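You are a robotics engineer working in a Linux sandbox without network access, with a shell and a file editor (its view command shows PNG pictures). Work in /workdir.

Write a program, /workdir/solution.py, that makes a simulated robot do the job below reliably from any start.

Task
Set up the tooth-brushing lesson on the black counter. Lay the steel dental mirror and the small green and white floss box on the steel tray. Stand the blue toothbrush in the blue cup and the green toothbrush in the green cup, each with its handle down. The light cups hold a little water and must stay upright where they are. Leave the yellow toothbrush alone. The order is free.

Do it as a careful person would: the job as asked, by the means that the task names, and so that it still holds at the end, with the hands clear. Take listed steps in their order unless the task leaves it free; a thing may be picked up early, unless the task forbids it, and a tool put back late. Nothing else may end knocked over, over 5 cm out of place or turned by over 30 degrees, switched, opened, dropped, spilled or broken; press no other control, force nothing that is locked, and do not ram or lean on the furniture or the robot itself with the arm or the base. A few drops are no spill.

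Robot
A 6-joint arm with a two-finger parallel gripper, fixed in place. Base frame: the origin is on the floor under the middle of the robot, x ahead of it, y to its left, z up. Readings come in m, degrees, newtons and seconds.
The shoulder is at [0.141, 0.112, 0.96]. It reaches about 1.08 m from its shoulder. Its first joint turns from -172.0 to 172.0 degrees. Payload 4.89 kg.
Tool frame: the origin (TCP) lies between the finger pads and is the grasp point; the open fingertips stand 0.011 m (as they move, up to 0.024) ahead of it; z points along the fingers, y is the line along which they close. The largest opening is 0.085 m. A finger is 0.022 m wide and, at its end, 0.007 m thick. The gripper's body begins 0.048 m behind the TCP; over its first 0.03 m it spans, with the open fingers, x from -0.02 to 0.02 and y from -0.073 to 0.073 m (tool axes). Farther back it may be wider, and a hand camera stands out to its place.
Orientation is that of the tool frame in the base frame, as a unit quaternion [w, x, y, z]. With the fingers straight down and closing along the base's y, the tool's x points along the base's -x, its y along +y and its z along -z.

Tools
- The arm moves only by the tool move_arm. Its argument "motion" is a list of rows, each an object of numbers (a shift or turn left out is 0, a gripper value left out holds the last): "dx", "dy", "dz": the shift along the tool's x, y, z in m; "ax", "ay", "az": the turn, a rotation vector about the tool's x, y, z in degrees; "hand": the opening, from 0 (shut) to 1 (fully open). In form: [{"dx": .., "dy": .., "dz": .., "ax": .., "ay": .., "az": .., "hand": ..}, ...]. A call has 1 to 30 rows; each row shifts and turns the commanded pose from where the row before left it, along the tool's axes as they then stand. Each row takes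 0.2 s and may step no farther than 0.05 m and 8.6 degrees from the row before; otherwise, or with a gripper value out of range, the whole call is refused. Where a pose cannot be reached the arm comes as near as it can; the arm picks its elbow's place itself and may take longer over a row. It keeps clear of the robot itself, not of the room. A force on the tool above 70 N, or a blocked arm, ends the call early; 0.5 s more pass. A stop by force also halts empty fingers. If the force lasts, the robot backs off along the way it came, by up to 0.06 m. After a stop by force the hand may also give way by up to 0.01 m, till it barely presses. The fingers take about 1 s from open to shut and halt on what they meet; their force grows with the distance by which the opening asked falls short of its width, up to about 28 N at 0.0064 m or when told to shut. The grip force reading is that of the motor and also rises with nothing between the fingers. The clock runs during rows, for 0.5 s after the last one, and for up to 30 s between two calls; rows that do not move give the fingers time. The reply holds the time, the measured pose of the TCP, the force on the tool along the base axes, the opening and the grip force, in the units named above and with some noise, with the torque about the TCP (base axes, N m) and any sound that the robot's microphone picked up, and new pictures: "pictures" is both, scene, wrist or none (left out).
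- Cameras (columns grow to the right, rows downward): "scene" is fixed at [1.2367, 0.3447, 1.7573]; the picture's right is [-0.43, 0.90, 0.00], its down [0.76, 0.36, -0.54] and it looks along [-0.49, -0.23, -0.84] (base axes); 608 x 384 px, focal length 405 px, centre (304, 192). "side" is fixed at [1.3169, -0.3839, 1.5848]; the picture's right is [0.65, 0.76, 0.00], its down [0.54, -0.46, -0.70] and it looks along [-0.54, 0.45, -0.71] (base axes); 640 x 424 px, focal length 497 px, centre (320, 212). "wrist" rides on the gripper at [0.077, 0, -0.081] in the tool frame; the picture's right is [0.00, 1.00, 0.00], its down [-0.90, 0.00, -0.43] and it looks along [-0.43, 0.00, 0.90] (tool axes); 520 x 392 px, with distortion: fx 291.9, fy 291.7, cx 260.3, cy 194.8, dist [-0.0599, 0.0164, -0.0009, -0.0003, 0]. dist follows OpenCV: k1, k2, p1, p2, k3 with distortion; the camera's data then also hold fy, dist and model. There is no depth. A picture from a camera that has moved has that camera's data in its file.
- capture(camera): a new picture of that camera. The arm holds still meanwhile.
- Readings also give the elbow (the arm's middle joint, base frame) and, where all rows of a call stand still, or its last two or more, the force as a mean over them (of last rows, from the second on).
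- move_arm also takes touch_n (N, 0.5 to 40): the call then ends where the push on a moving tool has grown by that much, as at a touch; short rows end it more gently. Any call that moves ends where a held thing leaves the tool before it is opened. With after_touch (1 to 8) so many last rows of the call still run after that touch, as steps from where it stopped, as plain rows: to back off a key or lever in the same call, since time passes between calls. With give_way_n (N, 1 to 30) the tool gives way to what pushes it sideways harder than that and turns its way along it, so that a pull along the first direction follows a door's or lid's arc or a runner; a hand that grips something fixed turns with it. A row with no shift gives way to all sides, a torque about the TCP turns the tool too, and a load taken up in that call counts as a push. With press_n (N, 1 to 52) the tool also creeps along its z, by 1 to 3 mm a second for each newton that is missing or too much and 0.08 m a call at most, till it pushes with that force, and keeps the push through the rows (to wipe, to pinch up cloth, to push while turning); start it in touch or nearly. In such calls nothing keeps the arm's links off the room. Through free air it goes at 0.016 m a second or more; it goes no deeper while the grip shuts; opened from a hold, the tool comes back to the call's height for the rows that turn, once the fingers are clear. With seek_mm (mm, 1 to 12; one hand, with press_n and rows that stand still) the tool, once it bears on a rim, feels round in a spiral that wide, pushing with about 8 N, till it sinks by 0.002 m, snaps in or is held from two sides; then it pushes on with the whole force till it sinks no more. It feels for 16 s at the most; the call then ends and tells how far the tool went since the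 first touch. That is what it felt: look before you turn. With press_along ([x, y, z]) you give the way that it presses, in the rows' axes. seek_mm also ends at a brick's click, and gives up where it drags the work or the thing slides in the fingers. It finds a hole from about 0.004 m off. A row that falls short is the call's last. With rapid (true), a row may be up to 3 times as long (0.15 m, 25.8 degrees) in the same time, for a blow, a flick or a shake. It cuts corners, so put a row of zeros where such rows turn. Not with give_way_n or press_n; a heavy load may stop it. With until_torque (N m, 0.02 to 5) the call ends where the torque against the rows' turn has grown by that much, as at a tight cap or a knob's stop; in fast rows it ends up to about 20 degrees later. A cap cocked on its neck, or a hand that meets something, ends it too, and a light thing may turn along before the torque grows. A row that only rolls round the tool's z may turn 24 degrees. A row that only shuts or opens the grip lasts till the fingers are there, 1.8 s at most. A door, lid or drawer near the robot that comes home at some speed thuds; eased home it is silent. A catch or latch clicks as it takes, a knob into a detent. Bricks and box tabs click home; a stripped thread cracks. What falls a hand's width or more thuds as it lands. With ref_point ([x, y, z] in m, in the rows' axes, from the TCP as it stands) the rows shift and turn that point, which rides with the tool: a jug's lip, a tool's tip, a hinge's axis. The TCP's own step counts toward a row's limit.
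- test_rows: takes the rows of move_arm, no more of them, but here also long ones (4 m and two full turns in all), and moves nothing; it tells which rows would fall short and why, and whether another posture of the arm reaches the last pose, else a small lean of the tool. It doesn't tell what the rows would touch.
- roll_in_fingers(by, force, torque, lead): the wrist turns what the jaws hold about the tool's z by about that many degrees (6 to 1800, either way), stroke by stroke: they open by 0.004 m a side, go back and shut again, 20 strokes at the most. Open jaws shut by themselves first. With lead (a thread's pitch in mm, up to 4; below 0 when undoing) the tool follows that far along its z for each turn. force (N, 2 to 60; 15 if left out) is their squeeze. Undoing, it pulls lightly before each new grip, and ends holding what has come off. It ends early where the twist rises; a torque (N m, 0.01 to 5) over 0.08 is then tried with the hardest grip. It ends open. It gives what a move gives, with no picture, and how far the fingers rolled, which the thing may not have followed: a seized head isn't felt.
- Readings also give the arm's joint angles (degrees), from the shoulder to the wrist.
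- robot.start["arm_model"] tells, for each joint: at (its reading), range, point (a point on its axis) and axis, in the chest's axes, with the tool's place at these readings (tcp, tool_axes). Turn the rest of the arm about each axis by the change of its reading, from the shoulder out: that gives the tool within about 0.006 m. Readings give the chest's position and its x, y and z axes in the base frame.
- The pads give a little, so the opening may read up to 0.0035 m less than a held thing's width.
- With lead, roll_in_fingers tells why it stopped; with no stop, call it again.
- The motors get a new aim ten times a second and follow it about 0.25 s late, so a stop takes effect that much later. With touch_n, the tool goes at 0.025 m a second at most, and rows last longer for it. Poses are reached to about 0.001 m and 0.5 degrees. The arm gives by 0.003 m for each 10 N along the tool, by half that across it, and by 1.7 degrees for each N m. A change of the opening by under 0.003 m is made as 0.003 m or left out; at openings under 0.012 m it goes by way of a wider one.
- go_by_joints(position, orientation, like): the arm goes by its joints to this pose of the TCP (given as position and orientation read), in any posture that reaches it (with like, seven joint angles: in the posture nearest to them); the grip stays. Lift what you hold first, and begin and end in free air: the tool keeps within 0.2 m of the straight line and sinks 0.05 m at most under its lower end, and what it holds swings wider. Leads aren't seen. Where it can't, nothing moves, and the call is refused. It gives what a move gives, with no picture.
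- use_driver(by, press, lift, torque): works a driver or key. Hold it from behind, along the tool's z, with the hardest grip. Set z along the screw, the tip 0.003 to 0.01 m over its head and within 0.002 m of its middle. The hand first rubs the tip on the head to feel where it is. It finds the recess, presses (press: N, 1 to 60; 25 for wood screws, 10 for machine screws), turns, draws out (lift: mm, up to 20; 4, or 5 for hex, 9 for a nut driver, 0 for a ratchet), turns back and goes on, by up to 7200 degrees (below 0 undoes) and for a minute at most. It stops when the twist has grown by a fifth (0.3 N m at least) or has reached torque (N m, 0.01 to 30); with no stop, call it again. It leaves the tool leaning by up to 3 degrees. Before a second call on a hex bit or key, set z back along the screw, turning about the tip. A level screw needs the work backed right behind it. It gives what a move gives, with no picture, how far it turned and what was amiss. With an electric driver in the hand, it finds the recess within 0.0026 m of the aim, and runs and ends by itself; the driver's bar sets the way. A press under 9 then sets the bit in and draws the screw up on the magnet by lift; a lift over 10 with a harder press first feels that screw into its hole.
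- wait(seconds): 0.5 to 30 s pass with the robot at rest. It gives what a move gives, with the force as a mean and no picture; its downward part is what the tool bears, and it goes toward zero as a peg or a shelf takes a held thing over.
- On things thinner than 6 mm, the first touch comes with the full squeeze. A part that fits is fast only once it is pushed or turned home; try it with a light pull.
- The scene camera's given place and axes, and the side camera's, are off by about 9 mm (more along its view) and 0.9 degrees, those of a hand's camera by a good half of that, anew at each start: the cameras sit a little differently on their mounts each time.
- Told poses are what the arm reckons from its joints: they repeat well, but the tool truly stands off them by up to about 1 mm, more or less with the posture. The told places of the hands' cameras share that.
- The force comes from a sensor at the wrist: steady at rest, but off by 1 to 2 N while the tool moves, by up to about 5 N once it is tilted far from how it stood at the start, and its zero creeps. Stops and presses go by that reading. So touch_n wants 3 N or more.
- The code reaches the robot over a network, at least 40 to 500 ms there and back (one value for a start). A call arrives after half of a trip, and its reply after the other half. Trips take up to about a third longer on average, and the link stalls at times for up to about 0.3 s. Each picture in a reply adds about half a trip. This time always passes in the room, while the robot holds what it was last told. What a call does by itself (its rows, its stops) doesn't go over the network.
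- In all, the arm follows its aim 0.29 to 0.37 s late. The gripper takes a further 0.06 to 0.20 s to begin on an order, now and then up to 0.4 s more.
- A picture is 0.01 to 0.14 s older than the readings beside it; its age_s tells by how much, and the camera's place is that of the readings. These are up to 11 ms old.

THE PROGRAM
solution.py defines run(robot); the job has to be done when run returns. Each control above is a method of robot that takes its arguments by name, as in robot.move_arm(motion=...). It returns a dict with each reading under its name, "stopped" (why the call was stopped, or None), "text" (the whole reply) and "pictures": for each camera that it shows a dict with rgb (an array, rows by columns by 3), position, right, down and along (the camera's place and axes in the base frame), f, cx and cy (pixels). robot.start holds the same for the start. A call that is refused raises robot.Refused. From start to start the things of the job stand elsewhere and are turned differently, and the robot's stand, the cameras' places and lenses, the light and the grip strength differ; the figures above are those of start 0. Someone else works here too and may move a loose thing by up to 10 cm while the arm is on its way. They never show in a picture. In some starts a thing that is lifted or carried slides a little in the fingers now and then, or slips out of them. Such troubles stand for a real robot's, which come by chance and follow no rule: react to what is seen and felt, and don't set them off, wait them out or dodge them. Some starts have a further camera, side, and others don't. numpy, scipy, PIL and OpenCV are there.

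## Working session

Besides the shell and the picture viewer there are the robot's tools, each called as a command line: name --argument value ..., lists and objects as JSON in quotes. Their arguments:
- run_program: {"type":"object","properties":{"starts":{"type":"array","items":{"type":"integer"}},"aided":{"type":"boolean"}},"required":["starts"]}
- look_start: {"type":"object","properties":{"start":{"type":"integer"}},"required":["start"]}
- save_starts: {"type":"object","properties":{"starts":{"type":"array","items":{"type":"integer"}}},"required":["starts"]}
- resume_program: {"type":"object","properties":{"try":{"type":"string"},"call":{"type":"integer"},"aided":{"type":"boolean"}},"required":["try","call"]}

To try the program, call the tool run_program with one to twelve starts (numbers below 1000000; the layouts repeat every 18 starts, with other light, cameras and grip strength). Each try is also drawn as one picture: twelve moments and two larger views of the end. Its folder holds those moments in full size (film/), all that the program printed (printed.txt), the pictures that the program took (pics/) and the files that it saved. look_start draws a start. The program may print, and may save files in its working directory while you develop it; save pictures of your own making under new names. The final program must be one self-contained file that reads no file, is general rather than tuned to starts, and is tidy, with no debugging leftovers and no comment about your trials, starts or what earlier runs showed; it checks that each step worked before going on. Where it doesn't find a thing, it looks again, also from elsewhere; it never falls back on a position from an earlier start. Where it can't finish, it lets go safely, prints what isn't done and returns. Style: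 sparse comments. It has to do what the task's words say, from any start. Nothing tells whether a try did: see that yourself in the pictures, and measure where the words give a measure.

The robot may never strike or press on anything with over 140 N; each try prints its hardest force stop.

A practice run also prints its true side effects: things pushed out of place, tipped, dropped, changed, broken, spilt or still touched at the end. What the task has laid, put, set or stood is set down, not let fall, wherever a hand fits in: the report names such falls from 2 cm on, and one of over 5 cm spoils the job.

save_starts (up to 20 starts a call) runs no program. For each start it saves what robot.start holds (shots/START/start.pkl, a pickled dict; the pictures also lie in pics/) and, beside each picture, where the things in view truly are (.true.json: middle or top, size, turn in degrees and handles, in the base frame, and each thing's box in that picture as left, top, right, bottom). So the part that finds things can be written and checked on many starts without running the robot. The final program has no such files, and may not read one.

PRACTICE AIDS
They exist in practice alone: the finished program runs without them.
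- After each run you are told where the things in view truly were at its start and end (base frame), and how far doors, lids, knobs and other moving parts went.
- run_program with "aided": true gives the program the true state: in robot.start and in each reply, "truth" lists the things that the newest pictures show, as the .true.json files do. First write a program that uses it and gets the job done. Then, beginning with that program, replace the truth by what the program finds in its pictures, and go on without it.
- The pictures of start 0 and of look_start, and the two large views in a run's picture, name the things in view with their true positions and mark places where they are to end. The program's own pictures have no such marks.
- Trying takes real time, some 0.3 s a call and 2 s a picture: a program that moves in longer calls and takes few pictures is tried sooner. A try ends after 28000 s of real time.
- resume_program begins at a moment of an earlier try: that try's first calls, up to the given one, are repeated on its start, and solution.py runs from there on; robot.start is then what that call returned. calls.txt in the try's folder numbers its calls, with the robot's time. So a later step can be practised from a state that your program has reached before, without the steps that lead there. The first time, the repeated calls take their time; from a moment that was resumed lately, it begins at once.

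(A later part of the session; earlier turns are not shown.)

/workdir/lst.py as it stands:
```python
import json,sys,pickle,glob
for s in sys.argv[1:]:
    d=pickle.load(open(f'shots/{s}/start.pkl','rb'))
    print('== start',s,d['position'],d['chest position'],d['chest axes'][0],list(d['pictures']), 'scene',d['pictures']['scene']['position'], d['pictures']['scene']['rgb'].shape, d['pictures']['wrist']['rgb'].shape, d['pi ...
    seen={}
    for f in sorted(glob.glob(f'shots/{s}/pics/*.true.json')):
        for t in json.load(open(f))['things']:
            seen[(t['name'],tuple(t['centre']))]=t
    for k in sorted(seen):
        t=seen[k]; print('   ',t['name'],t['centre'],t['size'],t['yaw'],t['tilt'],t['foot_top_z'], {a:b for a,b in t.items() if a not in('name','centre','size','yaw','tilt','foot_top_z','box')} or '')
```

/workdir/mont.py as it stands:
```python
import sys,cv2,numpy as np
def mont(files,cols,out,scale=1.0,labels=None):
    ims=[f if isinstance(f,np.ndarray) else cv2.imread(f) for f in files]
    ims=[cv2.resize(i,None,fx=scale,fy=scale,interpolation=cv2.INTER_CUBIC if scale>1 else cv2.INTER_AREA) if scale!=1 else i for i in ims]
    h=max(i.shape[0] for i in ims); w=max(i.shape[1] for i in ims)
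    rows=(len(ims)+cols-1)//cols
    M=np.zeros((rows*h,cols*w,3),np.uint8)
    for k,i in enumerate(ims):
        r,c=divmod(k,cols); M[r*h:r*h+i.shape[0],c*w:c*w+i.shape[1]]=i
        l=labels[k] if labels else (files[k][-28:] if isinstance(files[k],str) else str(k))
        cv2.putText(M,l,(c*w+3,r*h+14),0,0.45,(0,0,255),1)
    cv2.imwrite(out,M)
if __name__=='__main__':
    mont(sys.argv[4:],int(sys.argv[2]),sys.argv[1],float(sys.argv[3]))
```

View /workdir/v/a.png

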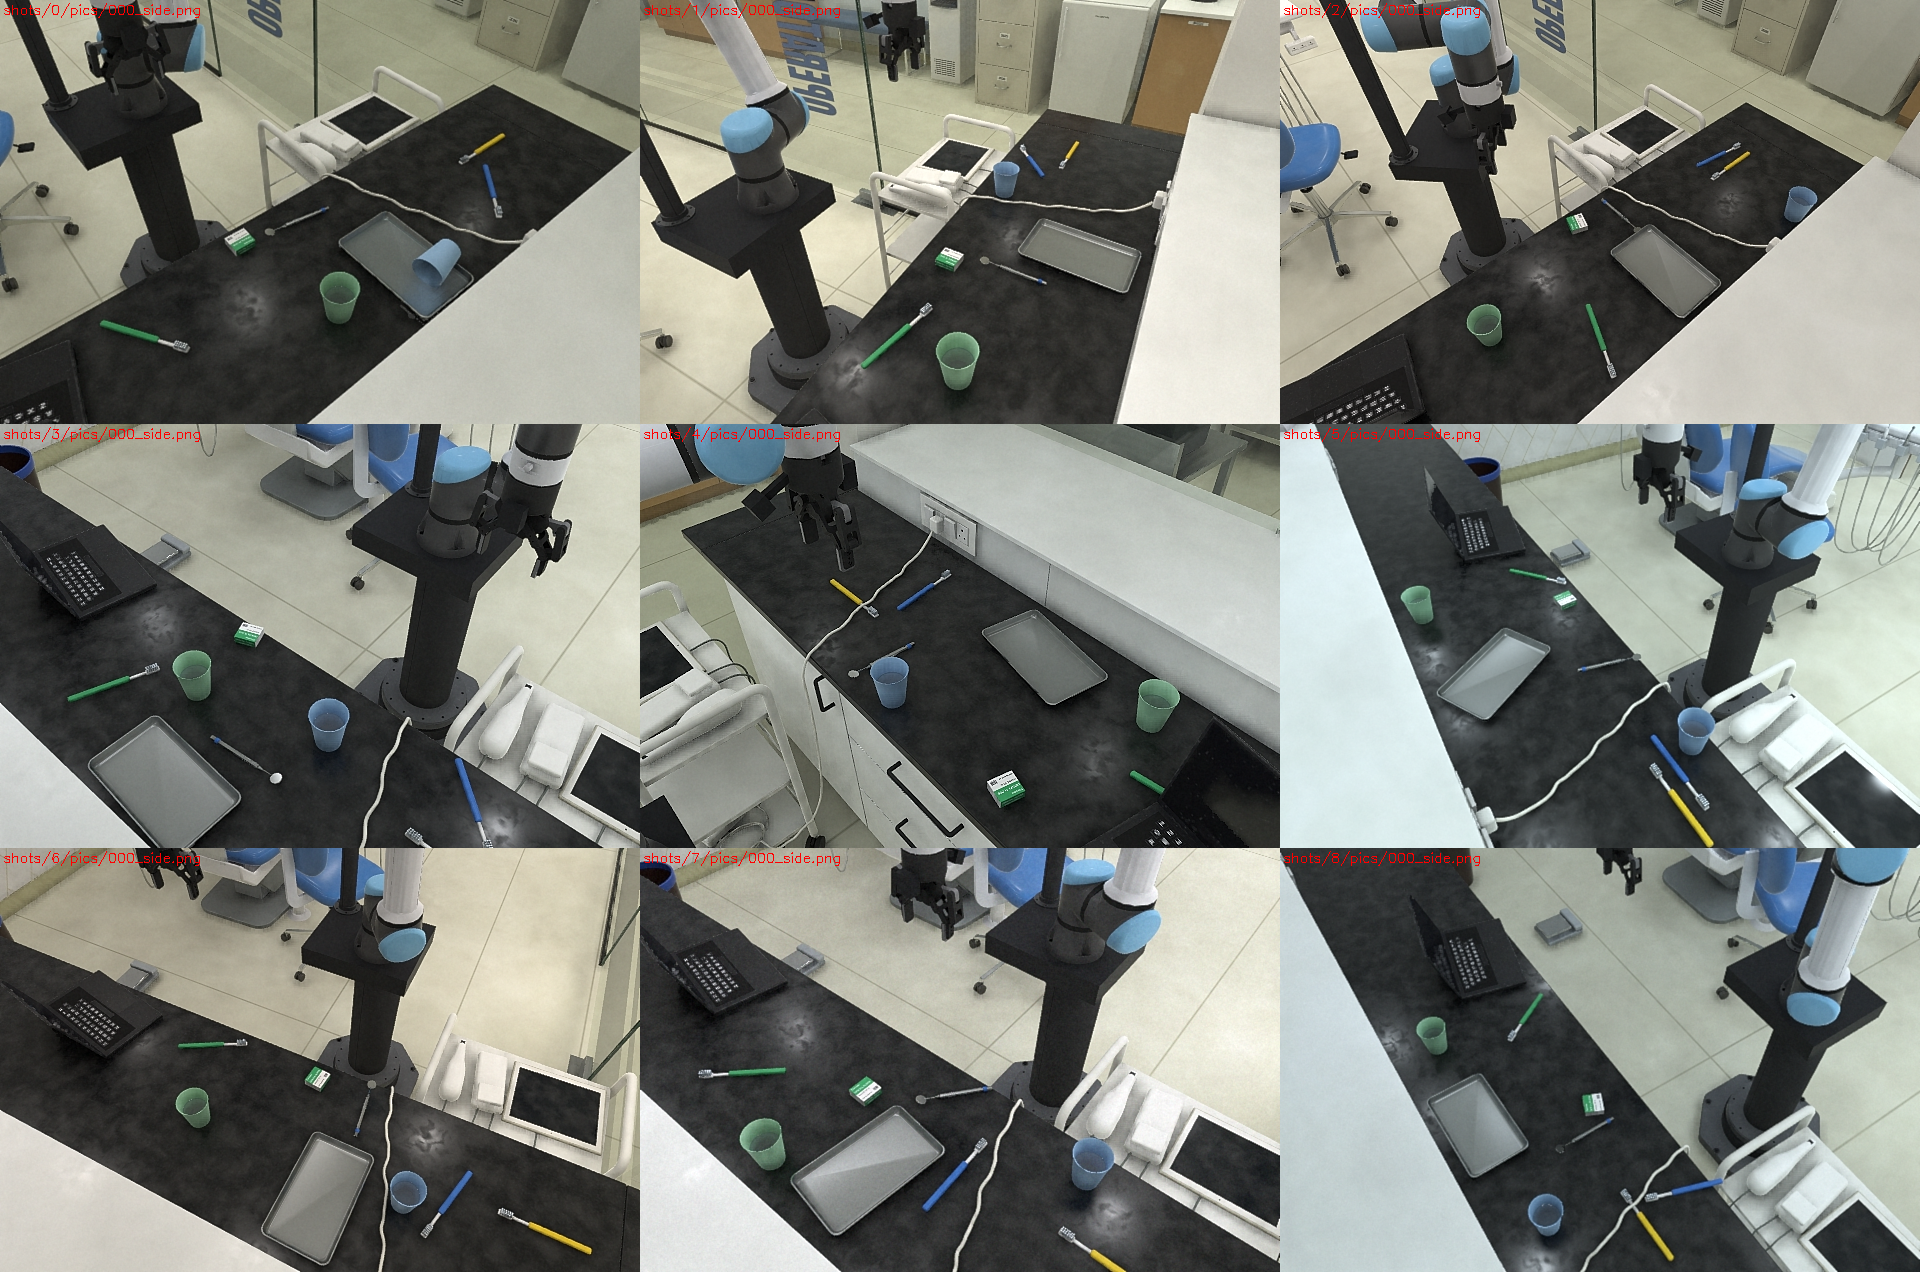

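View /workdir/v/b.png

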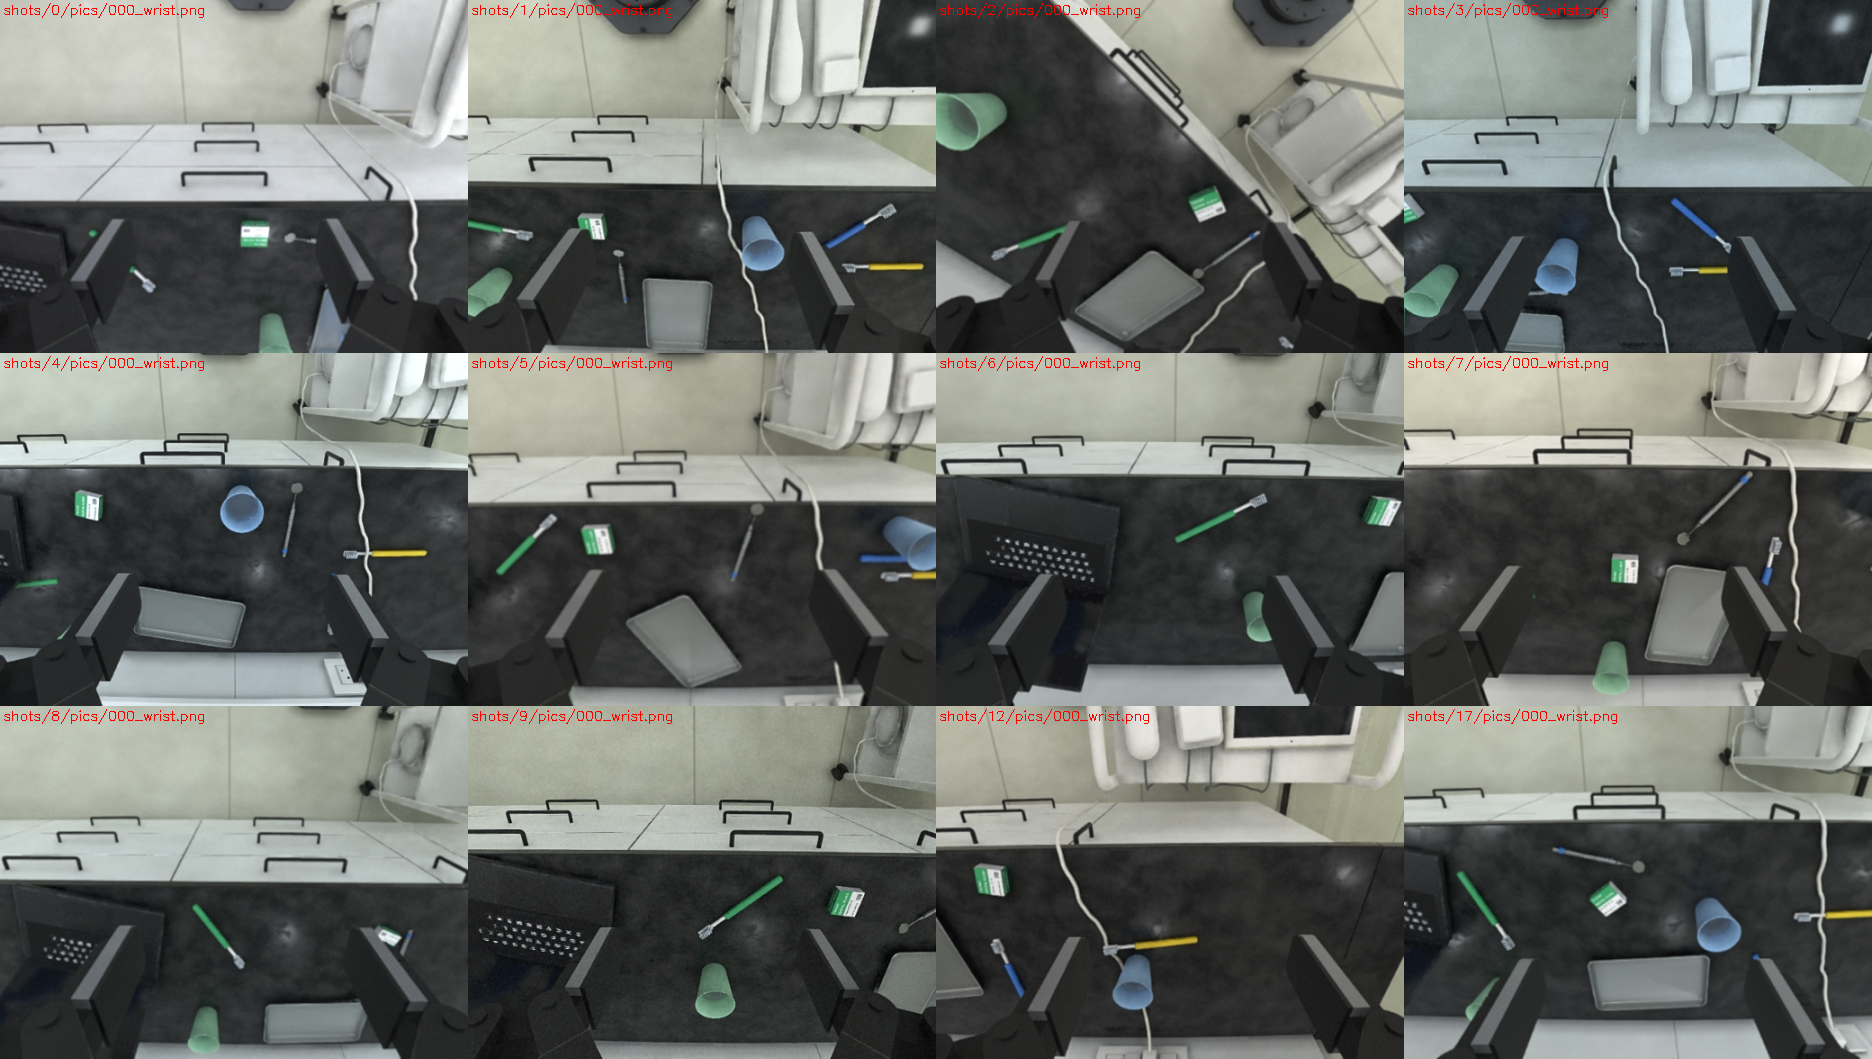

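save_starts --starts '[18,36,54,19,20,21,22,23,24,25,26,27,28,29,30,31,32,33,34,35]'

```text
shots/18: start.pkl, pics/000_scene.true.json, pics/000_wrist.true.json, pics/000_side.true.json
shots/36: start.pkl, pics/000_scene.true.json, pics/000_wrist.true.json, pics/000_side.true.json
shots/54: start.pkl, pics/000_scene.true.json, pics/000_wrist.true.json, pics/000_side.true.json
shots/19: start.pkl, pics/000_scene.true.json, pics/000_wrist.true.json, pics/000_side.true.json
shots/20: start.pkl, pics/000_scene.true.json, pics/000_wrist.true.json, pics/000_side.true.json
shots/21: start.pkl, pics/000_scene.true.json, pics/000_wrist.true.json, pics/000_side.true.json
shots/22: start.pkl, pics/000_scene.true.json, pics/000_wrist.true.json, pics/000_side.true.json
shots/23: start.pkl, pics/000_scene.true.json, pics/000_wrist.true.json, pics/000_side.true.json
shots/24: start.pkl, pics/000_scene.true.json, pics/000_wrist.true.json, pics/000_side.true.json
shots/25: start.pkl, pics/000_scene.true.json, pics/000_wrist.true.json, pics/000_side.true.json
shots/26: start.pkl, pics/000_scene.true.json, pics/000_wrist.true.json, pics/000_side.true.json
shots/27: start.pkl, pics/000_scene.true.json, pics/000_wrist.true.json, pics/000_side.true.json
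shots/28: start.pkl, pics/000_scene.true.json, pics/000_wrist.true.json, pics/000_side.true.json
shots/29: start.pkl, pics/000_scene.true.json, pics/000_wrist.true.json, pics/000_side.true.json
shots/30: start.pkl, pics/000_scene.true.json, pics/000_wrist.true.json, pics/000_side.true.json
shots/31: start.pkl, pics/000_scene.true.json, pics/000_wrist.true.json, pics/000_side.true.json
shots/32: start.pkl, pics/000_scene.true.json, pics/000_wrist.true.json, pics/000_side.true.json
shots/33: start.pkl, pics/000_scene.true.json, pics/000_wrist.true.json, pics/000_side.true.json
shots/34: start.pkl, pics/000_scene.true.json, pics/000_wrist.true.json, pics/000_side.true.json
shots/35: start.pkl, pics/000_scene.true.json, pics/000_wrist.true.json, pics/000_side.true.json
```

```bash
cd /workdir; python3 lst.py 18 36 54 19 20 21 22 | cut -c1-220; for s in $(seq 18 36); do python3 lst.py $s | head -1 | cut -c1-250; done
```

```text
== start 18 [0.4915, 0.0109, 1.1526] [-0.0, 0.0, 0.96] [1.0, -0.0002, 0.0] ['scene', 'wrist', 'side'] scene [1.3681 0.5287 1.5528] (384, 608, 3) (392, 520, 3) 291.9 [0.0994, 0.1322, 0.0]
    dental mirror [0.695, 0.067, 0.784] [0.16, 0.022, 0.009] -100.0 0 [0.78, 0.789] 
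    floss box [0.67, -0.068, 0.789] [0.048, 0.045, 0.018] -92.0 0 [0.78, 0.798] 
    rinse cup [0.932, -0.02, 0.82] [0.071, 0.068, 0.08] 37.0 0 [0.78, 0.86] 
    rinse cup [0.988, 0.193, 0.82] [0.071, 0.068, 0.08] -175.0 93 [0.77, 0.87] 
    steel instrument tray [0.93, 0.158, 0.789] [0.25, 0.15, 0.018] 0.0 0 [0.78, 0.798] 
    toothbrush [0.744, -0.326, 0.787] [0.18, 0.012, 0.015] 32.0 0 [0.78, 0.795] 
    toothbrush [0.911, 0.482, 0.787] [0.18, 0.012, 0.015] -43.0 0 [0.78, 0.795] 
== start 36 [0.5434, -0.2489, 1.1584] [-0.0, -0.0, 0.9601] [1.0, -0.0002, 0.0] ['scene', 'wrist', 'side'] scene [1.0186 0.6708 1.6819] (384, 608, 3) (392, 520, 3) 291.9 [0.1515, 0.1033, 0.0]
    dental mirror [0.695, 0.067, 0.784] [0.16, 0.022, 0.009] -100.0 0 [0.78, 0.789] 
    floss box [0.67, -0.068, 0.789] [0.048, 0.045, 0.018] -92.0 0 [0.78, 0.798] 
    rinse cup [0.932, -0.02, 0.82] [0.071, 0.068, 0.08] 37.0 0 [0.78, 0.86] 
    rinse cup [0.988, 0.193, 0.82] [0.071, 0.068, 0.08] -175.0 93 [0.77, 0.87] 
    steel instrument tray [0.93, 0.158, 0.789] [0.25, 0.15, 0.018] 0.0 0 [0.78, 0.798] 
    toothbrush [0.744, -0.326, 0.787] [0.18, 0.012, 0.015] 32.0 0 [0.78, 0.795] 
    toothbrush [0.911, 0.482, 0.787] [0.18, 0.012, 0.015] -43.0 0 [0.78, 0.795] 
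== start 54 [0.5495, 0.1096, 1.1183] [0.0001, 0.0, 0.9599] [1.0, -0.0002, 0.0] ['scene', 'wrist', 'side'] scene [ 1.3374 -0.0861  1.7123] (384, 608, 3) (392, 520, 3) 291.9 [0.0668, 0.1378, 0.0]
    dental mirror [0.695, 0.067, 0.784] [0.16, 0.022, 0.009] -100.0 0 [0.78, 0.789] 
    floss box [0.67, -0.068, 0.789] [0.048, 0.045, 0.018] -92.0 0 [0.78, 0.798] 
    rinse cup [0.932, -0.02, 0.82] [0.071, 0.068, 0.08] 37.0 0 [0.78, 0.86] 
    rinse cup [0.988, 0.193, 0.82] [0.071, 0.068, 0.08] -175.0 93 [0.77, 0.87] 
    steel instrument tray [0.93, 0.158, 0.789] [0.25, 0.15, 0.018] 0.0 0 [0.78, 0.798] 
    toothbrush [0.744, -0.326, 0.787] [0.18, 0.012, 0.015] 32.0 0 [0.78, 0.795] 
    toothbrush [0.911, 0.482, 0.787] [0.18, 0.012, 0.015] -43.0 0 [0.78, 0.795] 
== start 19 [0.4374, 0.2661, 1.0969] [-0.0001, -0.0002, 0.9601] [1.0, -0.0002, 0.0] ['scene', 'wrist', 'side'] scene [ 0.9732 -0.3774  1.6917] (384, 608, 3) (392, 520, 3) 291.9 [0.0166, 0.131, 0.0]
    dental mirror [0.736, 0.063, 0.784] [0.16, 0.022, 0.009] 178.0 0 [0.78, 0.789] 
    floss box [0.597, 0.026, 0.789] [0.048, 0.045, 0.018] 179.0 0 [0.78, 0.798] 
    rinse cup [0.598, 0.339, 0.82] [0.071, 0.068, 0.08] -87.0 0 [0.78, 0.86] 
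    rinse cup [0.749, -0.218, 0.82] [0.071, 0.068, 0.08] 128.0 0 [0.78, 0.86] 
    steel instrument tray [0.852, 0.18, 0.789] [0.25, 0.15, 0.018] 177.0 0 [0.78, 0.798] 
    toothbrush [0.608, 0.53, 0.787] [0.18, 0.012, 0.015] 132.0 0 [0.78, 0.795] 
    toothbrush [0.609, -0.196, 0.787] [0.18, 0.012, 0.015] 78.0 0 [0.78, 0.795] 
== start 20 [0.379, -0.2711, 1.1543] [-0.0, -0.0001, 0.9601] [1.0, 0.0002, 0.0] ['scene', 'wrist', 'side'] scene [ 0.0717 -1.0766  1.4823] (384, 608, 3) (392, 520, 3) 291.9 [0.1783, 0.071, 0.0]
    dental mirror [0.6, -0.356, 0.784] [0.16, 0.022, 0.009] -45.0 0 [0.78, 0.789] 
    floss box [0.484, -0.399, 0.789] [0.048, 0.045, 0.018] 116.0 0 [0.78, 0.798] 
    rinse cup [0.327, -0.731, 0.82] [0.071, 0.068, 0.08] -11.0 0 [0.78, 0.86] 
    rinse cup [1.08, -0.319, 0.82] [0.071, 0.068, 0.08] 92.0 0 [0.78, 0.86] 
    steel instrument tray [0.716, -0.528, 0.789] [0.25, 0.15, 0.018] -45.0 0 [0.78, 0.798] 
    toothbrush [0.571, -0.721, 0.787] [0.18, 0.012, 0.015] -67.0 0 [0.78, 0.795] 
    toothbrush [0.899, -0.084, 0.787] [0.18, 0.012, 0.015] 37.0 0 [0.78, 0.795] 
== start 21 [0.5493, -0.2335, 1.1] [-0.0001, -0.0001, 0.9599] [1.0, -0.0002, 0.0] ['scene', 'wrist', 'side'] scene [ 0.8811 -0.7169  1.4492] (384, 608, 3) (392, 520, 3) 291.9 [0.1483, 0.106, 0.0]
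    dental mirror [0.82, 0.045, 0.784] [0.16, 0.022, 0.009] 95.0 0 [0.78, 0.789] 
    floss box [0.601, -0.157, 0.789] [0.048, 0.045, 0.018] -71.0 0 [0.78, 0.798] 
    rinse cup [0.694, 0.133, 0.82] [0.071, 0.068, 0.08] -164.0 0 [0.78, 0.86] 
    rinse cup [0.768, -0.135, 0.82] [0.071, 0.068, 0.08] 18.0 0 [0.78, 0.86] 
    steel instrument tray [0.944, -0.027, 0.789] [0.25, 0.15, 0.018] -94.0 0 [0.78, 0.798] 
    toothbrush [0.641, 0.402, 0.787] [0.18, 0.012, 0.015] 47.0 0 [0.78, 0.795] 
    toothbrush [0.862, -0.273, 0.787] [0.18, 0.012, 0.015] 157.0 0 [0.78, 0.795] 
== start 22 [0.3992, -0.3755, 1.1157] [-0.0002, -0.0001, 0.96] [1.0, 0.0, 0.0] ['scene', 'wrist', 'side'] scene [0.9011 0.6467 1.478 ] (384, 608, 3) (392, 520, 3) 291.9 [0.1832, 0.0621, 0.0]
    dental mirror [0.625, 0.155, 0.784] [0.16, 0.022, 0.009] 175.0 0 [0.78, 0.789] 
    floss box [0.591, -0.236, 0.789] [0.048, 0.045, 0.018] 165.0 0 [0.78, 0.798] 
    laptop [0.633, -0.542, 0.788] [0.29, 0.189, 0.016] -102.0 0 [0.78, 0.796] {'handles': [[0.603, -0.684, 0.789], [0.664, -0.4, 0.789]]}
    rinse cup [0.577, 0.057, 0.82] [0.071, 0.068, 0.08] -73.0 0 [0.78, 0.86] 
    rinse cup [0.896, -0.312, 0.82] [0.071, 0.068, 0.08] 134.0 0 [0.78, 0.86] 
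    steel instrument tray [0.873, -0.063, 0.789] [0.25, 0.15, 0.018] 79.0 0 [0.78, 0.798] 
    toothbrush [0.788, -0.445, 0.787] [0.18, 0.012, 0.015] -82.0 0 [0.78, 0.795] 
    toothbrush [0.838, 0.275, 0.787] [0.18, 0.012, 0.015] 8.0 0 [0.78, 0.795] 
== start 18 [0.4915, 0.0109, 1.1526] [-0.0, 0.0, 0.96] [1.0, -0.0002, 0.0] ['scene', 'wrist', 'side'] scene [1.3681 0.5287 1.5528] (384, 608, 3) (392, 520, 3) 291.9 [0.0994, 0.1322, 0.0]
== start 19 [0.4374, 0.2661, 1.0969] [-0.0001, -0.0002, 0.9601] [1.0, -0.0002, 0.0] ['scene', 'wrist', 'side'] scene [ 0.9732 -0.3774  1.6917] (384, 608, 3) (392, 520, 3) 291.9 [0.0166, 0.131, 0.0]
== start 20 [0.379, -0.2711, 1.1543] [-0.0, -0.0001, 0.9601] [1.0, 0.0002, 0.0] ['scene', 'wrist', 'side'] scene [ 0.0717 -1.0766  1.4823] (384, 608, 3) (392, 520, 3) 291.9 [0.1783, 0.071, 0.0]
== start 21 [0.5493, -0.2335, 1.1] [-0.0001, -0.0001, 0.9599] [1.0, -0.0002, 0.0] ['scene', 'wrist', 'side'] scene [ 0.8811 -0.7169  1.4492] (384, 608, 3) (392, 520, 3) 291.9 [0.1483, 0.106, 0.0]
== start 22 [0.3992, -0.3755, 1.1157] [-0.0002, -0.0001, 0.96] [1.0, 0.0, 0.0] ['scene', 'wrist', 'side'] scene [0.9011 0.6467 1.478 ] (384, 608, 3) (392, 520, 3) 291.9 [0.1832, 0.0621, 0.0]
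== start 23 [0.5672, 0.1392, 1.1683] [-0.0, 0.0, 0.96] [1.0, -0.0002, 0.0] ['scene', 'wrist', 'side'] scene [ 1.1477 -0.3955  1.6884] (384, 608, 3) (392, 520, 3) 291.9 [0.0586, 0.138, 0.0]
== start 24 [0.3416, 0.2873, 1.1297] [0.0001, 0.0002, 0.96] [1.0, 0.0, 0.0] ['scene', 'wrist', 'side'] scene [ 0.7518 -0.699   1.4157] (384, 608, 3) (392, 520, 3) 291.9 [-0.0007, 0.1239, 0.0]
== start 25 [0.3244, 0.3154, 1.1625] [0.0, 0.0, 0.9599] [1.0, 0.0, 0.0] ['scene', 'wrist', 'side'] scene [ 1.1389 -0.4698  1.6732] (384, 608, 3) (392, 520, 3) 291.9 [-0.0112, 0.1182, 0.0]
== start 26 [0.56, 0.0231, 1.1259] [-0.0001, 0.0001, 0.96] [1.0, 0.0, 0.0] ['scene', 'wrist', 'side'] scene [0.8673 0.4937 1.6982] (384, 608, 3) (392, 520, 3) 291.9 [0.0907, 0.1345, 0.0]
== start 27 [0.5149, -0.2425, 1.1628] [-0.0, 0.0, 0.9601] [1.0, -0.0002, 0.0] ['scene', 'wrist', 'side'] scene [0.9518 0.7054 1.6374] (384, 608, 3) (392, 520, 3) 291.9 [0.1543, 0.1008, 0.0]
== start 28 [0.5298, 0.184, 1.091] [-0.0001, 0.0001, 0.9599] [1.0, -0.0002, 0.0] ['scene', 'wrist', 'side'] scene [1.1362 0.2078 1.7063] (384, 608, 3) (392, 520, 3) 291.9 [0.0455, 0.1372, 0.0]
== start 29 [0.3958, 0.3238, 1.0727] [0.0, 0.0001, 0.96] [1.0, -0.0002, 0.0] ['scene', 'wrist', 'side'] scene [ 0.9508 -0.5938  1.6924] (384, 608, 3) (392, 520, 3) 291.9 [-0.0032, 0.1227, 0.0]
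== start 30 [0.5621, 0.1473, 1.149] [-0.0, -0.0001, 0.96] [1.0, -0.0002, 0.0] ['scene', 'wrist', 'side'] scene [ 1.2021 -0.7201  1.497 ] (384, 608, 3) (392, 520, 3) 291.9 [0.0563, 0.138, 0.0]
== start 31 [0.4328, -0.1524, 1.1215] [-0.0, -0.0002, 0.96] [1.0, -0.0002, 0.0] ['scene', 'wrist', 'side'] scene [ 0.9119 -0.7647  1.4444] (384, 608, 3) (392, 520, 3) 291.9 [0.1517, 0.1031, 0.0]
== start 32 [0.5153, 0.0983, 1.1302] [0.0, 0.0001, 0.9601] [1.0, -0.0002, 0.0] ['scene', 'wrist', 'side'] scene [ 1.2164 -0.3909  1.6583] (384, 608, 3) (392, 520, 3) 291.9 [0.0709, 0.1376, 0.0]
== start 33 [0.5856, -0.0872, 1.1601] [0.0001, 0.0001, 0.9601] [1.0, 0.0, 0.0] ['scene', 'wrist', 'side'] scene [0.8508 0.698  1.5847] (384, 608, 3) (392, 520, 3) 291.9 [0.1161, 0.1261, 0.0]
== start 34 [0.5431, 0.0054, 1.1419] [0.0, 0.0, 0.96] [1.0, 0.0, 0.0] ['scene', 'wrist', 'side'] scene [0.5153 0.5295 1.6202] (384, 608, 3) (392, 520, 3) 291.9 [0.0968, 0.133, 0.0]
== start 35 [0.4347, 0.0783, 1.1789] [0.0, -0.0002, 0.96] [1.0, -0.0002, 0.0] ['scene', 'wrist', 'side'] scene [0.9923 0.3388 1.7082] (384, 608, 3) (392, 520, 3) 291.9 [0.0808, 0.1364, 0.0]
== start 36 [0.5434, -0.2489, 1.1584] [-0.0, -0.0, 0.9601] [1.0, -0.0002, 0.0] ['scene', 'wrist', 'side'] scene [1.0186 0.6708 1.6819] (384, 608, 3) (392, 520, 3) 291.9 [0.1515, 0.1033, 0.0]
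```

```bash
cd /workdir; python3 - <<'E'
import cv2,numpy as np
from mont import mont
def crop(f,x,y,w=90,h=70):
    i=cv2.imread(f); return i[max(0,y-h):y+h,max(0,x-w):x+w]
mont([crop('shots/3/pics/000_side.png',230,330),crop('shots/3/pics/000_scene.png',430,300),crop('shots/4/pics/000_wrist.png',300,180),crop('shots/17/pics/000_wrist.png',220,190),crop('shots/9/pics/000_wrist.png',270,250),crop('shots/2/pics/000_wrist.png',90,180)],3,'v/a.png',3.4)
E
```

```text
(no output)
```

View /workdir/v/a.png

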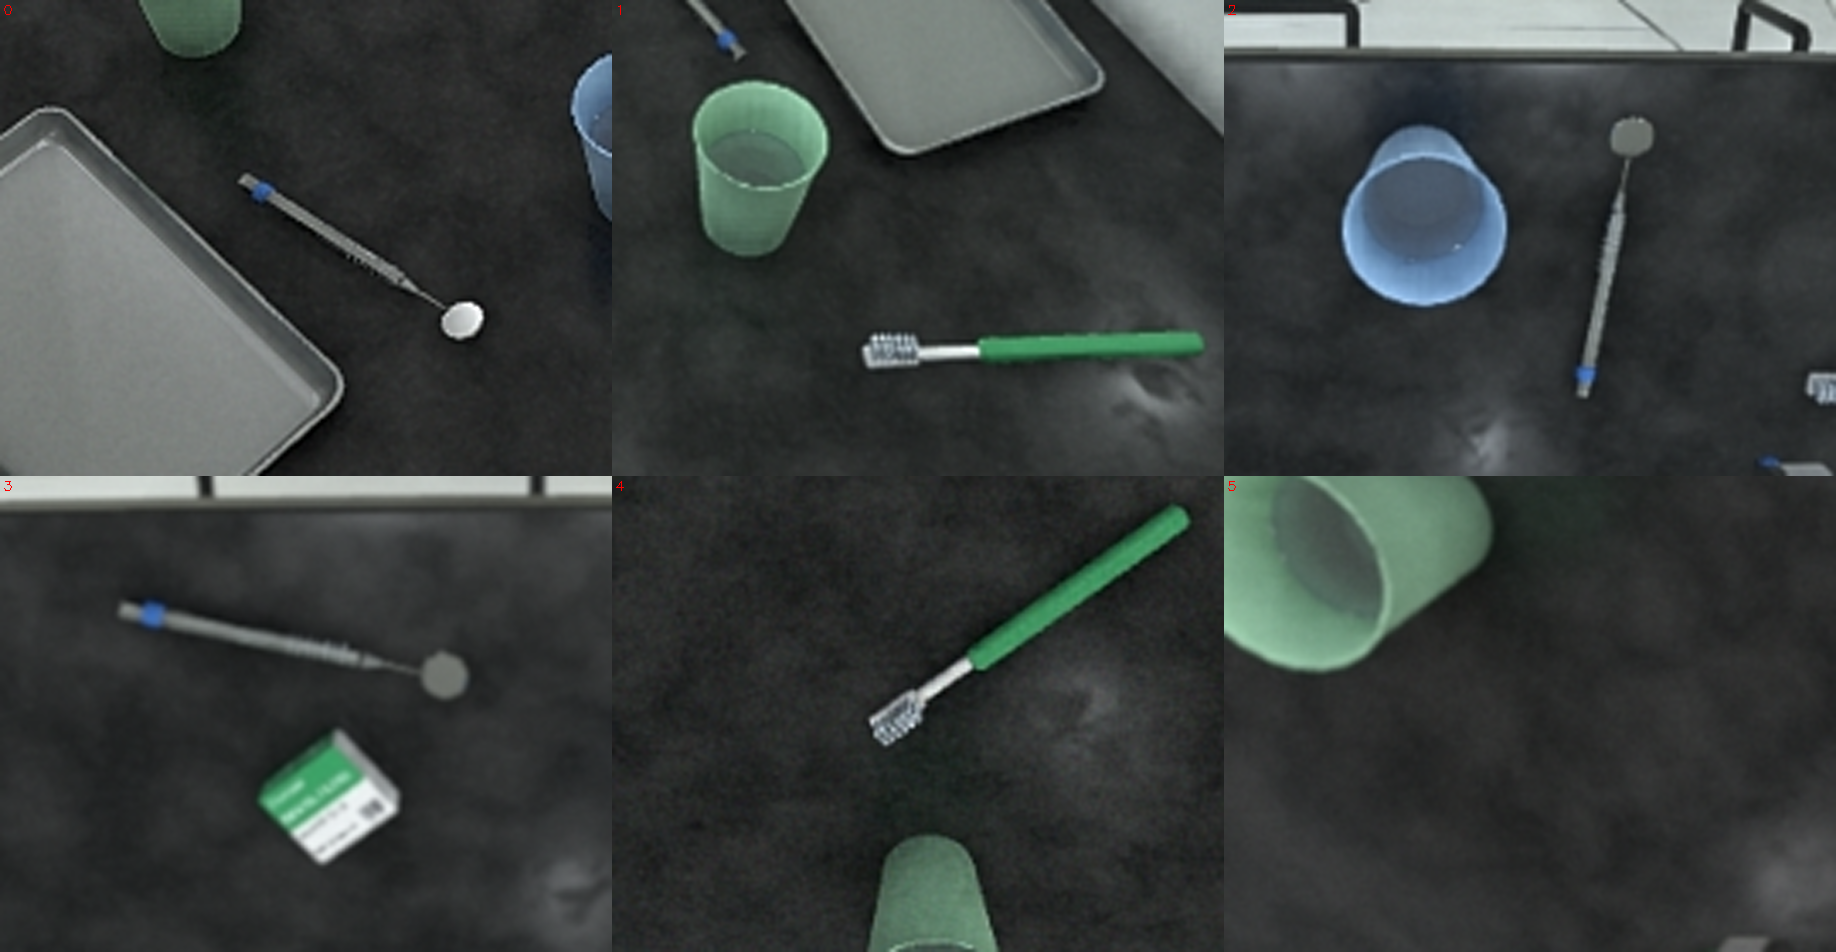

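```bash
cd /workdir; mkdir -p dev; cat > dev/core0.py <<'E'
import numpy as np, cv2, pickle, time
from scipy.spatial.transform import Rotation
UP=np.array([0,0,1.])
def rot(v): return Rotation.from_rotvec(v).as_matrix()
def pose(R,p):
    T=np.eye(4); T[:3,:3]=R; T[:3,3]=p; return T
def read_pose(r):
    w,x,y,z=r['orientation']; return pose(Rotation.from_quat([x,y,z,w]).as_matrix(),r['position'])
def down(yaw):
    c,s=np.cos(yaw),np.sin(yaw); return np.array([[c,s,0],[s,-c,0],[0,0,-1.]])
def ik(T):
    x,z,p=T[...,:3,0],T[...,:3,2],T[...,:3,3]
    W=p-0.2422*z-[0.06,0,0.96]
    q1=np.arctan2(W[...,1],W[...,0])-np.arcsin(np.clip(0.134/np.hypot(W[...,0],W[...,1]),-1,1))
    r=np.stack([np.cos(q1),np.sin(q1),0*q1],-1); l=np.cross(UP,r)
    n=np.cross(l,z); n/=np.linalg.norm(n,axis=-1,keepdims=True)
    P=W+0.1*n; a=(P*r).sum(-1); h=P[...,2]
    c=(a*a+h*h-.425**2-.392**2)/(2*.425*.392)
    q3=np.arccos(np.clip(c,-1,1)); q2=np.arctan2(a,h)-np.arctan2(.392*np.sin(q3),.425+.392*np.cos(q3))
    phi=np.arctan2(-(n*r).sum(-1),-n[...,2])
    q4=q2+q3+np.pi/2-phi; q5=np.arccos((z*l).sum(-1))
    q6=np.arctan2((np.cross(n,x)*z).sum(-1),(n*x).sum(-1))
    return np.degrees(np.stack([q1,q2,q3,q4,q5,q6],-1))
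class A:
    def __init__(s,robot):
        s.robot=robot; s.last=robot.start; s.shots=[]
    @property
    def T(s): return read_pose(s.last)
    def line(s,A,B,step=0.04,turn=8,spin=None):
        rv=Rotation.from_matrix(B[:3,:3]@A[:3,:3].T).as_rotvec()
        n=int(max(1,np.ceil(np.linalg.norm(B[:3,3]-A[:3,3])/step),np.ceil(np.degrees(np.linalg.norm(rv))/turn)))
        return [pose(rot(rv*t)@A[:3,:3],A[:3,3]+(B[:3,3]-A[:3,3])*t) for t in np.arange(1,n+1)/n]
    def go(s,Ts,hand=None,step=0.04,**kw):
        if not isinstance(Ts,list): Ts=[Ts]
        P=[s.T]
        for T in Ts: P+=s.line(P[-1],T,step)
        rows=[]
        for a,b in zip(P,P[1:]):
            D=np.linalg.inv(a)@b; rv=np.degrees(Rotation.from_matrix(D[:3,:3]).as_rotvec())
            rows.append(dict(zip(['dx','dy','dz','ax','ay','az'],map(float,[*D[:3,3],*rv]))))
        if hand is not None: rows[0]['hand']=hand
        for i in range(0,len(rows),30):
            s.last=s.robot.move_arm(motion=rows[i:i+30],**kw)
            if s.last['stopped']: break
        D=np.linalg.inv(Ts[-1])@s.T
        print('t %.1f'%s.last['time_s'],'pos',s.last['position'],'err mm',np.round((s.T[:3,3]-Ts[-1][:3,3])*1e3,1),'deg',np.round(np.degrees(Rotation.from_matrix(D[:3,:3]).as_rotvec()),2),'F',s.last['ft_force'],'open',s.last['opening'],s.last['finger_force'],s.last['stopped'])
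        return s.last
    def hand(s,h,n=1):
        s.last=s.robot.move_arm(motion=[{'hand':h}]+[{}]*(n-1)); print('hand',h,s.last['opening'],s.last['finger_force'],s.last['ft_force'],s.last['position'],s.last['time_s'])
    def snap(s,cam='wrist',tag=''):
        r=s.robot.capture(camera=cam); d=dict(r['pictures'][cam]); d['T']=s.T; d['opening']=s.last['opening']; d['cam']=cam; d['tag']=tag; d['truth']=r.get('truth'); s.shots.append(d); return r
    def save(s): pickle.dump(s.shots,open('shots.pkl','wb'))
E
cat dev/core0.py > solution.py; cat >> solution.py <<'E'
def run(robot):
    a=A(robot)
    print(ik(a.T),robot.start['joint angles'])
    print([m for m in dir(robot) if not m.startswith('_')])
    a.go(pose(down(np.pi),[0.72,-0.08,1.1]))
    print(ik(a.T),a.last['joint angles']); print(a.last['text'])
    r=a.snap(); print({k:v for k,v in r.items() if k!='pictures'})
    T=pose(down(np.pi/2),[0.70,-0.07,0.95]); a.go(T); a.go(T); a.go(T)
    print(ik(a.T),a.last['joint angles'])
    a.snap('side');a.snap('scene')
    for h in [1,0.7,0.5,0.35,0.2,0.1,0.0]:
        a.go(pose(down(np.pi),[0.68,-0.07,0.815]))
        a.hand(h); a.snap(tag='h%g'%h)
        a.go(pose(down(np.pi),[0.68,-0.07,0.78]),touch_n=4,step=0.003)
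        print(a.last['text'])
        a.last=robot.wait(seconds=0.5); print('  wait',a.last['position'],a.last['ft_force'])
    a.go(pose(down(np.pi),[0.68,-0.07,1.1]),hand=0.4)
    # show the gripper to the side camera
    c=robot.start['pictures']['side']; print(c['position'],c['along'])
    p=c['position']+c['along']*0.42
    az=np.arctan2(c['along'][1],c['along'][0])
    for yaw in [az+np.pi/2,az+np.pi]:
        T=pose(down(yaw),p-[0,0,0.06]); print(ik(T)); a.go(T); a.go(T); a.snap('side','g')
    a.hand(1); a.snap('side','g'); a.hand(0.12); a.snap('side','g')
    a.save()
E
python3 -c "
import pickle
for s in [1,19]:
  c=pickle.load(open(f'shots/{s}/start.pkl','rb'))['pictures']['side']; print(c['position'],c['along'],c['position']+.42*c['along'])"
```

```text
[ 0.946  -0.5923  1.4727] [-0.3646  0.7013 -0.6126] [ 0.792868 -0.297754  1.215408]
[1.1987 0.466  1.6927] [-0.6002 -0.3315 -0.7279] [0.946616 0.32677  1.386982]
```

run_program --starts '[1]' --aided true

```text
start 1: the program ran to its end; ended at 87 s after 53 calls; force stops 0; side effects: none; picture: runs/003_start1/film.png
truly, at the start (base frame, m): dental mirror middle [0.736, 0.063, 0.784], turned 178.0 degrees; steel instrument tray middle [0.852, 0.18, 0.789], turned 177.0 degrees; floss box middle [0.597, 0.026, 0.789], turned 179.0 degrees; toothbrush middle [0.608, 0.53, 0.787], turned 132.0 degrees; rinse cup middle [0.598, 0.339, 0.82], turned -87.0 degrees; toothbrush middle [0.609, -0.196, 0.787], turned 78.0 degrees; rinse cup middle [0.749, -0.218, 0.82], turned 128.0 degrees
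truly, at the end (base frame, m): dental mirror middle [0.736, 0.063, 0.784], turned 178.0 degrees; steel instrument tray middle [0.852, 0.18, 0.789], turned 177.0 degrees; floss box middle [0.597, 0.026, 0.789], turned 179.0 degrees; toothbrush middle [0.608, 0.53, 0.787], turned 132.0 degrees; rinse cup middle [0.598, 0.339, 0.82], turned -87.0 degrees; toothbrush middle [0.609, -0.196, 0.787], turned 78.0 degrees; rinse cup middle [0.749, -0.218, 0.82], turned 128.0 degrees; laptop lid middle [0.752, -0.568, 0.884], turned to 108.1 degrees (shut 0.0, open 125.0)
truly, parts that move: first upper drawer slides from 0 (shut) to 300 (open) mm: 0 at the start, 0 to 0 on the way, 0 at the end; first medium drawer slides from 0 (shut) to 300 (open) mm: 0 at the start, 0 to 0 on the way, 0 at the end; laptop lid turns from 0 (shut) to 125 (open) degrees: 108.1 at the start, 108.1 to 108.1 on the way, 108.1 at the end
: 0.1
joint angles: [-18.8, 32.3, 0.0, 101.8, 134.3, 90.0, -18.9]
elbow: [0.2768, -0.067, 1.3189]
joints allow a turn about the tool's z of: [190.0, -150.0]
chest position: [0.0, -0.0001, 0.9599]
chest axes: [[1.0, 0.0, 0.0], [0.0, 1.0, 0.0], [0.0, 0.0, 1.0]]
stopped in row 6: the force on the tool changed by as much as was asked; the commanded pose now lies on the row's line, as far along as the tool got
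  wait [0.6797, -0.0698, 0.8043] [-0.4, -0.2, 0.2]
t 61.7 pos [0.6803, -0.0698, 0.8151] err mm [0.3 0.2 0.1] deg [0.23 0.34 0.34] F [0.0, -0.2, -0.6] open 0.0088 0.0 None
hand 0.0 0.0 28.1 [0.0, -0.3, -0.5] [0.6801, -0.0699, 0.815] 63.3
t 66.3 pos [0.6799, -0.0699, 0.8039] err mm [-0.1  0.1 23.9] deg [0.23 0.34 0.34] F [0.5, -0.1, 0.4] open 0.0 27.3 stopped in row 6: the force on the tool changed by as much as was asked; the commanded pose now lies on the row's line, as far along as the tool got
time_s: 66.3
position: [0.6799, -0.0699, 0.8039]
orientation: [-0.003, 0.003, 1.0, -0.002]
ft_force: [0.5, -0.1, 0.4]
moment: [0.02, 0.04, 0.01]
opening: 0.0
finger_force: 27.3
joint angles: [-18.7, 32.5, 0.0, 101.5, 133.7, 90.3, -18.3]
elbow: [0.2781, -0.067, 1.3181]
joints allow a turn about the tool's z of: [190.0, -150.0]
chest position: [0.0, -0.0001, 0.9599]
chest axes: [[1.0, 0.0, 0.0], [0.0, 1.0, 0.0], [0.0, 0.0, 1.0]]
stopped in row 6: the force on the tool changed by as much as was asked; the commanded pose now lies on the row's line, as far along as the tool got
  wait [0.6798, -0.0699, 0.8039] [0.1, 0.1, 0.1]
t 70.5 pos [0.6791, -0.072, 1.0998] err mm [-0.9 -2.  -0.2] deg [-0.11 -0.23  0.11] F [-0.2, 0.3, -0.3] open 0.034 0.0 None
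[ 0.946  -0.5923  1.4727] [-0.3646  0.7013 -0.6126]
[-31.86392572  49.19458236  16.73611157  65.93069393  90.
 -59.33346957]
t 73.1 pos [0.7933, -0.2973, 1.1552] err mm [ 0.4  0.5 -0.2] deg [-0.08 -0.14 -0.07] F [0.0, -0.1, -0.2] open 0.034 0.2 None
t 74.5 pos [0.7933, -0.2971, 1.1547] err mm [ 0.4  0.7 -0.7] deg [-0.22 -0.05 -0.07] F [-0.1, 0.1, -0.1] open 0.034 0.1 None
[ -31.86392572   49.19458236   16.73611157   65.93069393   90.
 -149.33346957]
t 78.8 pos [0.7935, -0.2986, 1.1561] err mm [ 0.6 -0.8  0.7] deg [-0.26  0.02 -0.01] F [-0.1, -0.2, -0.2] open 0.034 0.0 None
t 80.2 pos [0.7922, -0.2979, 1.1549] err mm [-0.7 -0.1 -0.5] deg [ 0.16  0.04 -0.01] F [0.1, 0.0, 0.0] open 0.034 0.1 None
hand 1 0.0853 0.0 [0.3, -0.1, -0.1] [0.7922, -0.298, 1.1548] 83.1
hand 0.12 0.0105 0.0 [0.3, 0.2, -0.4] [0.7922, -0.298, 1.1548] 86.2
```

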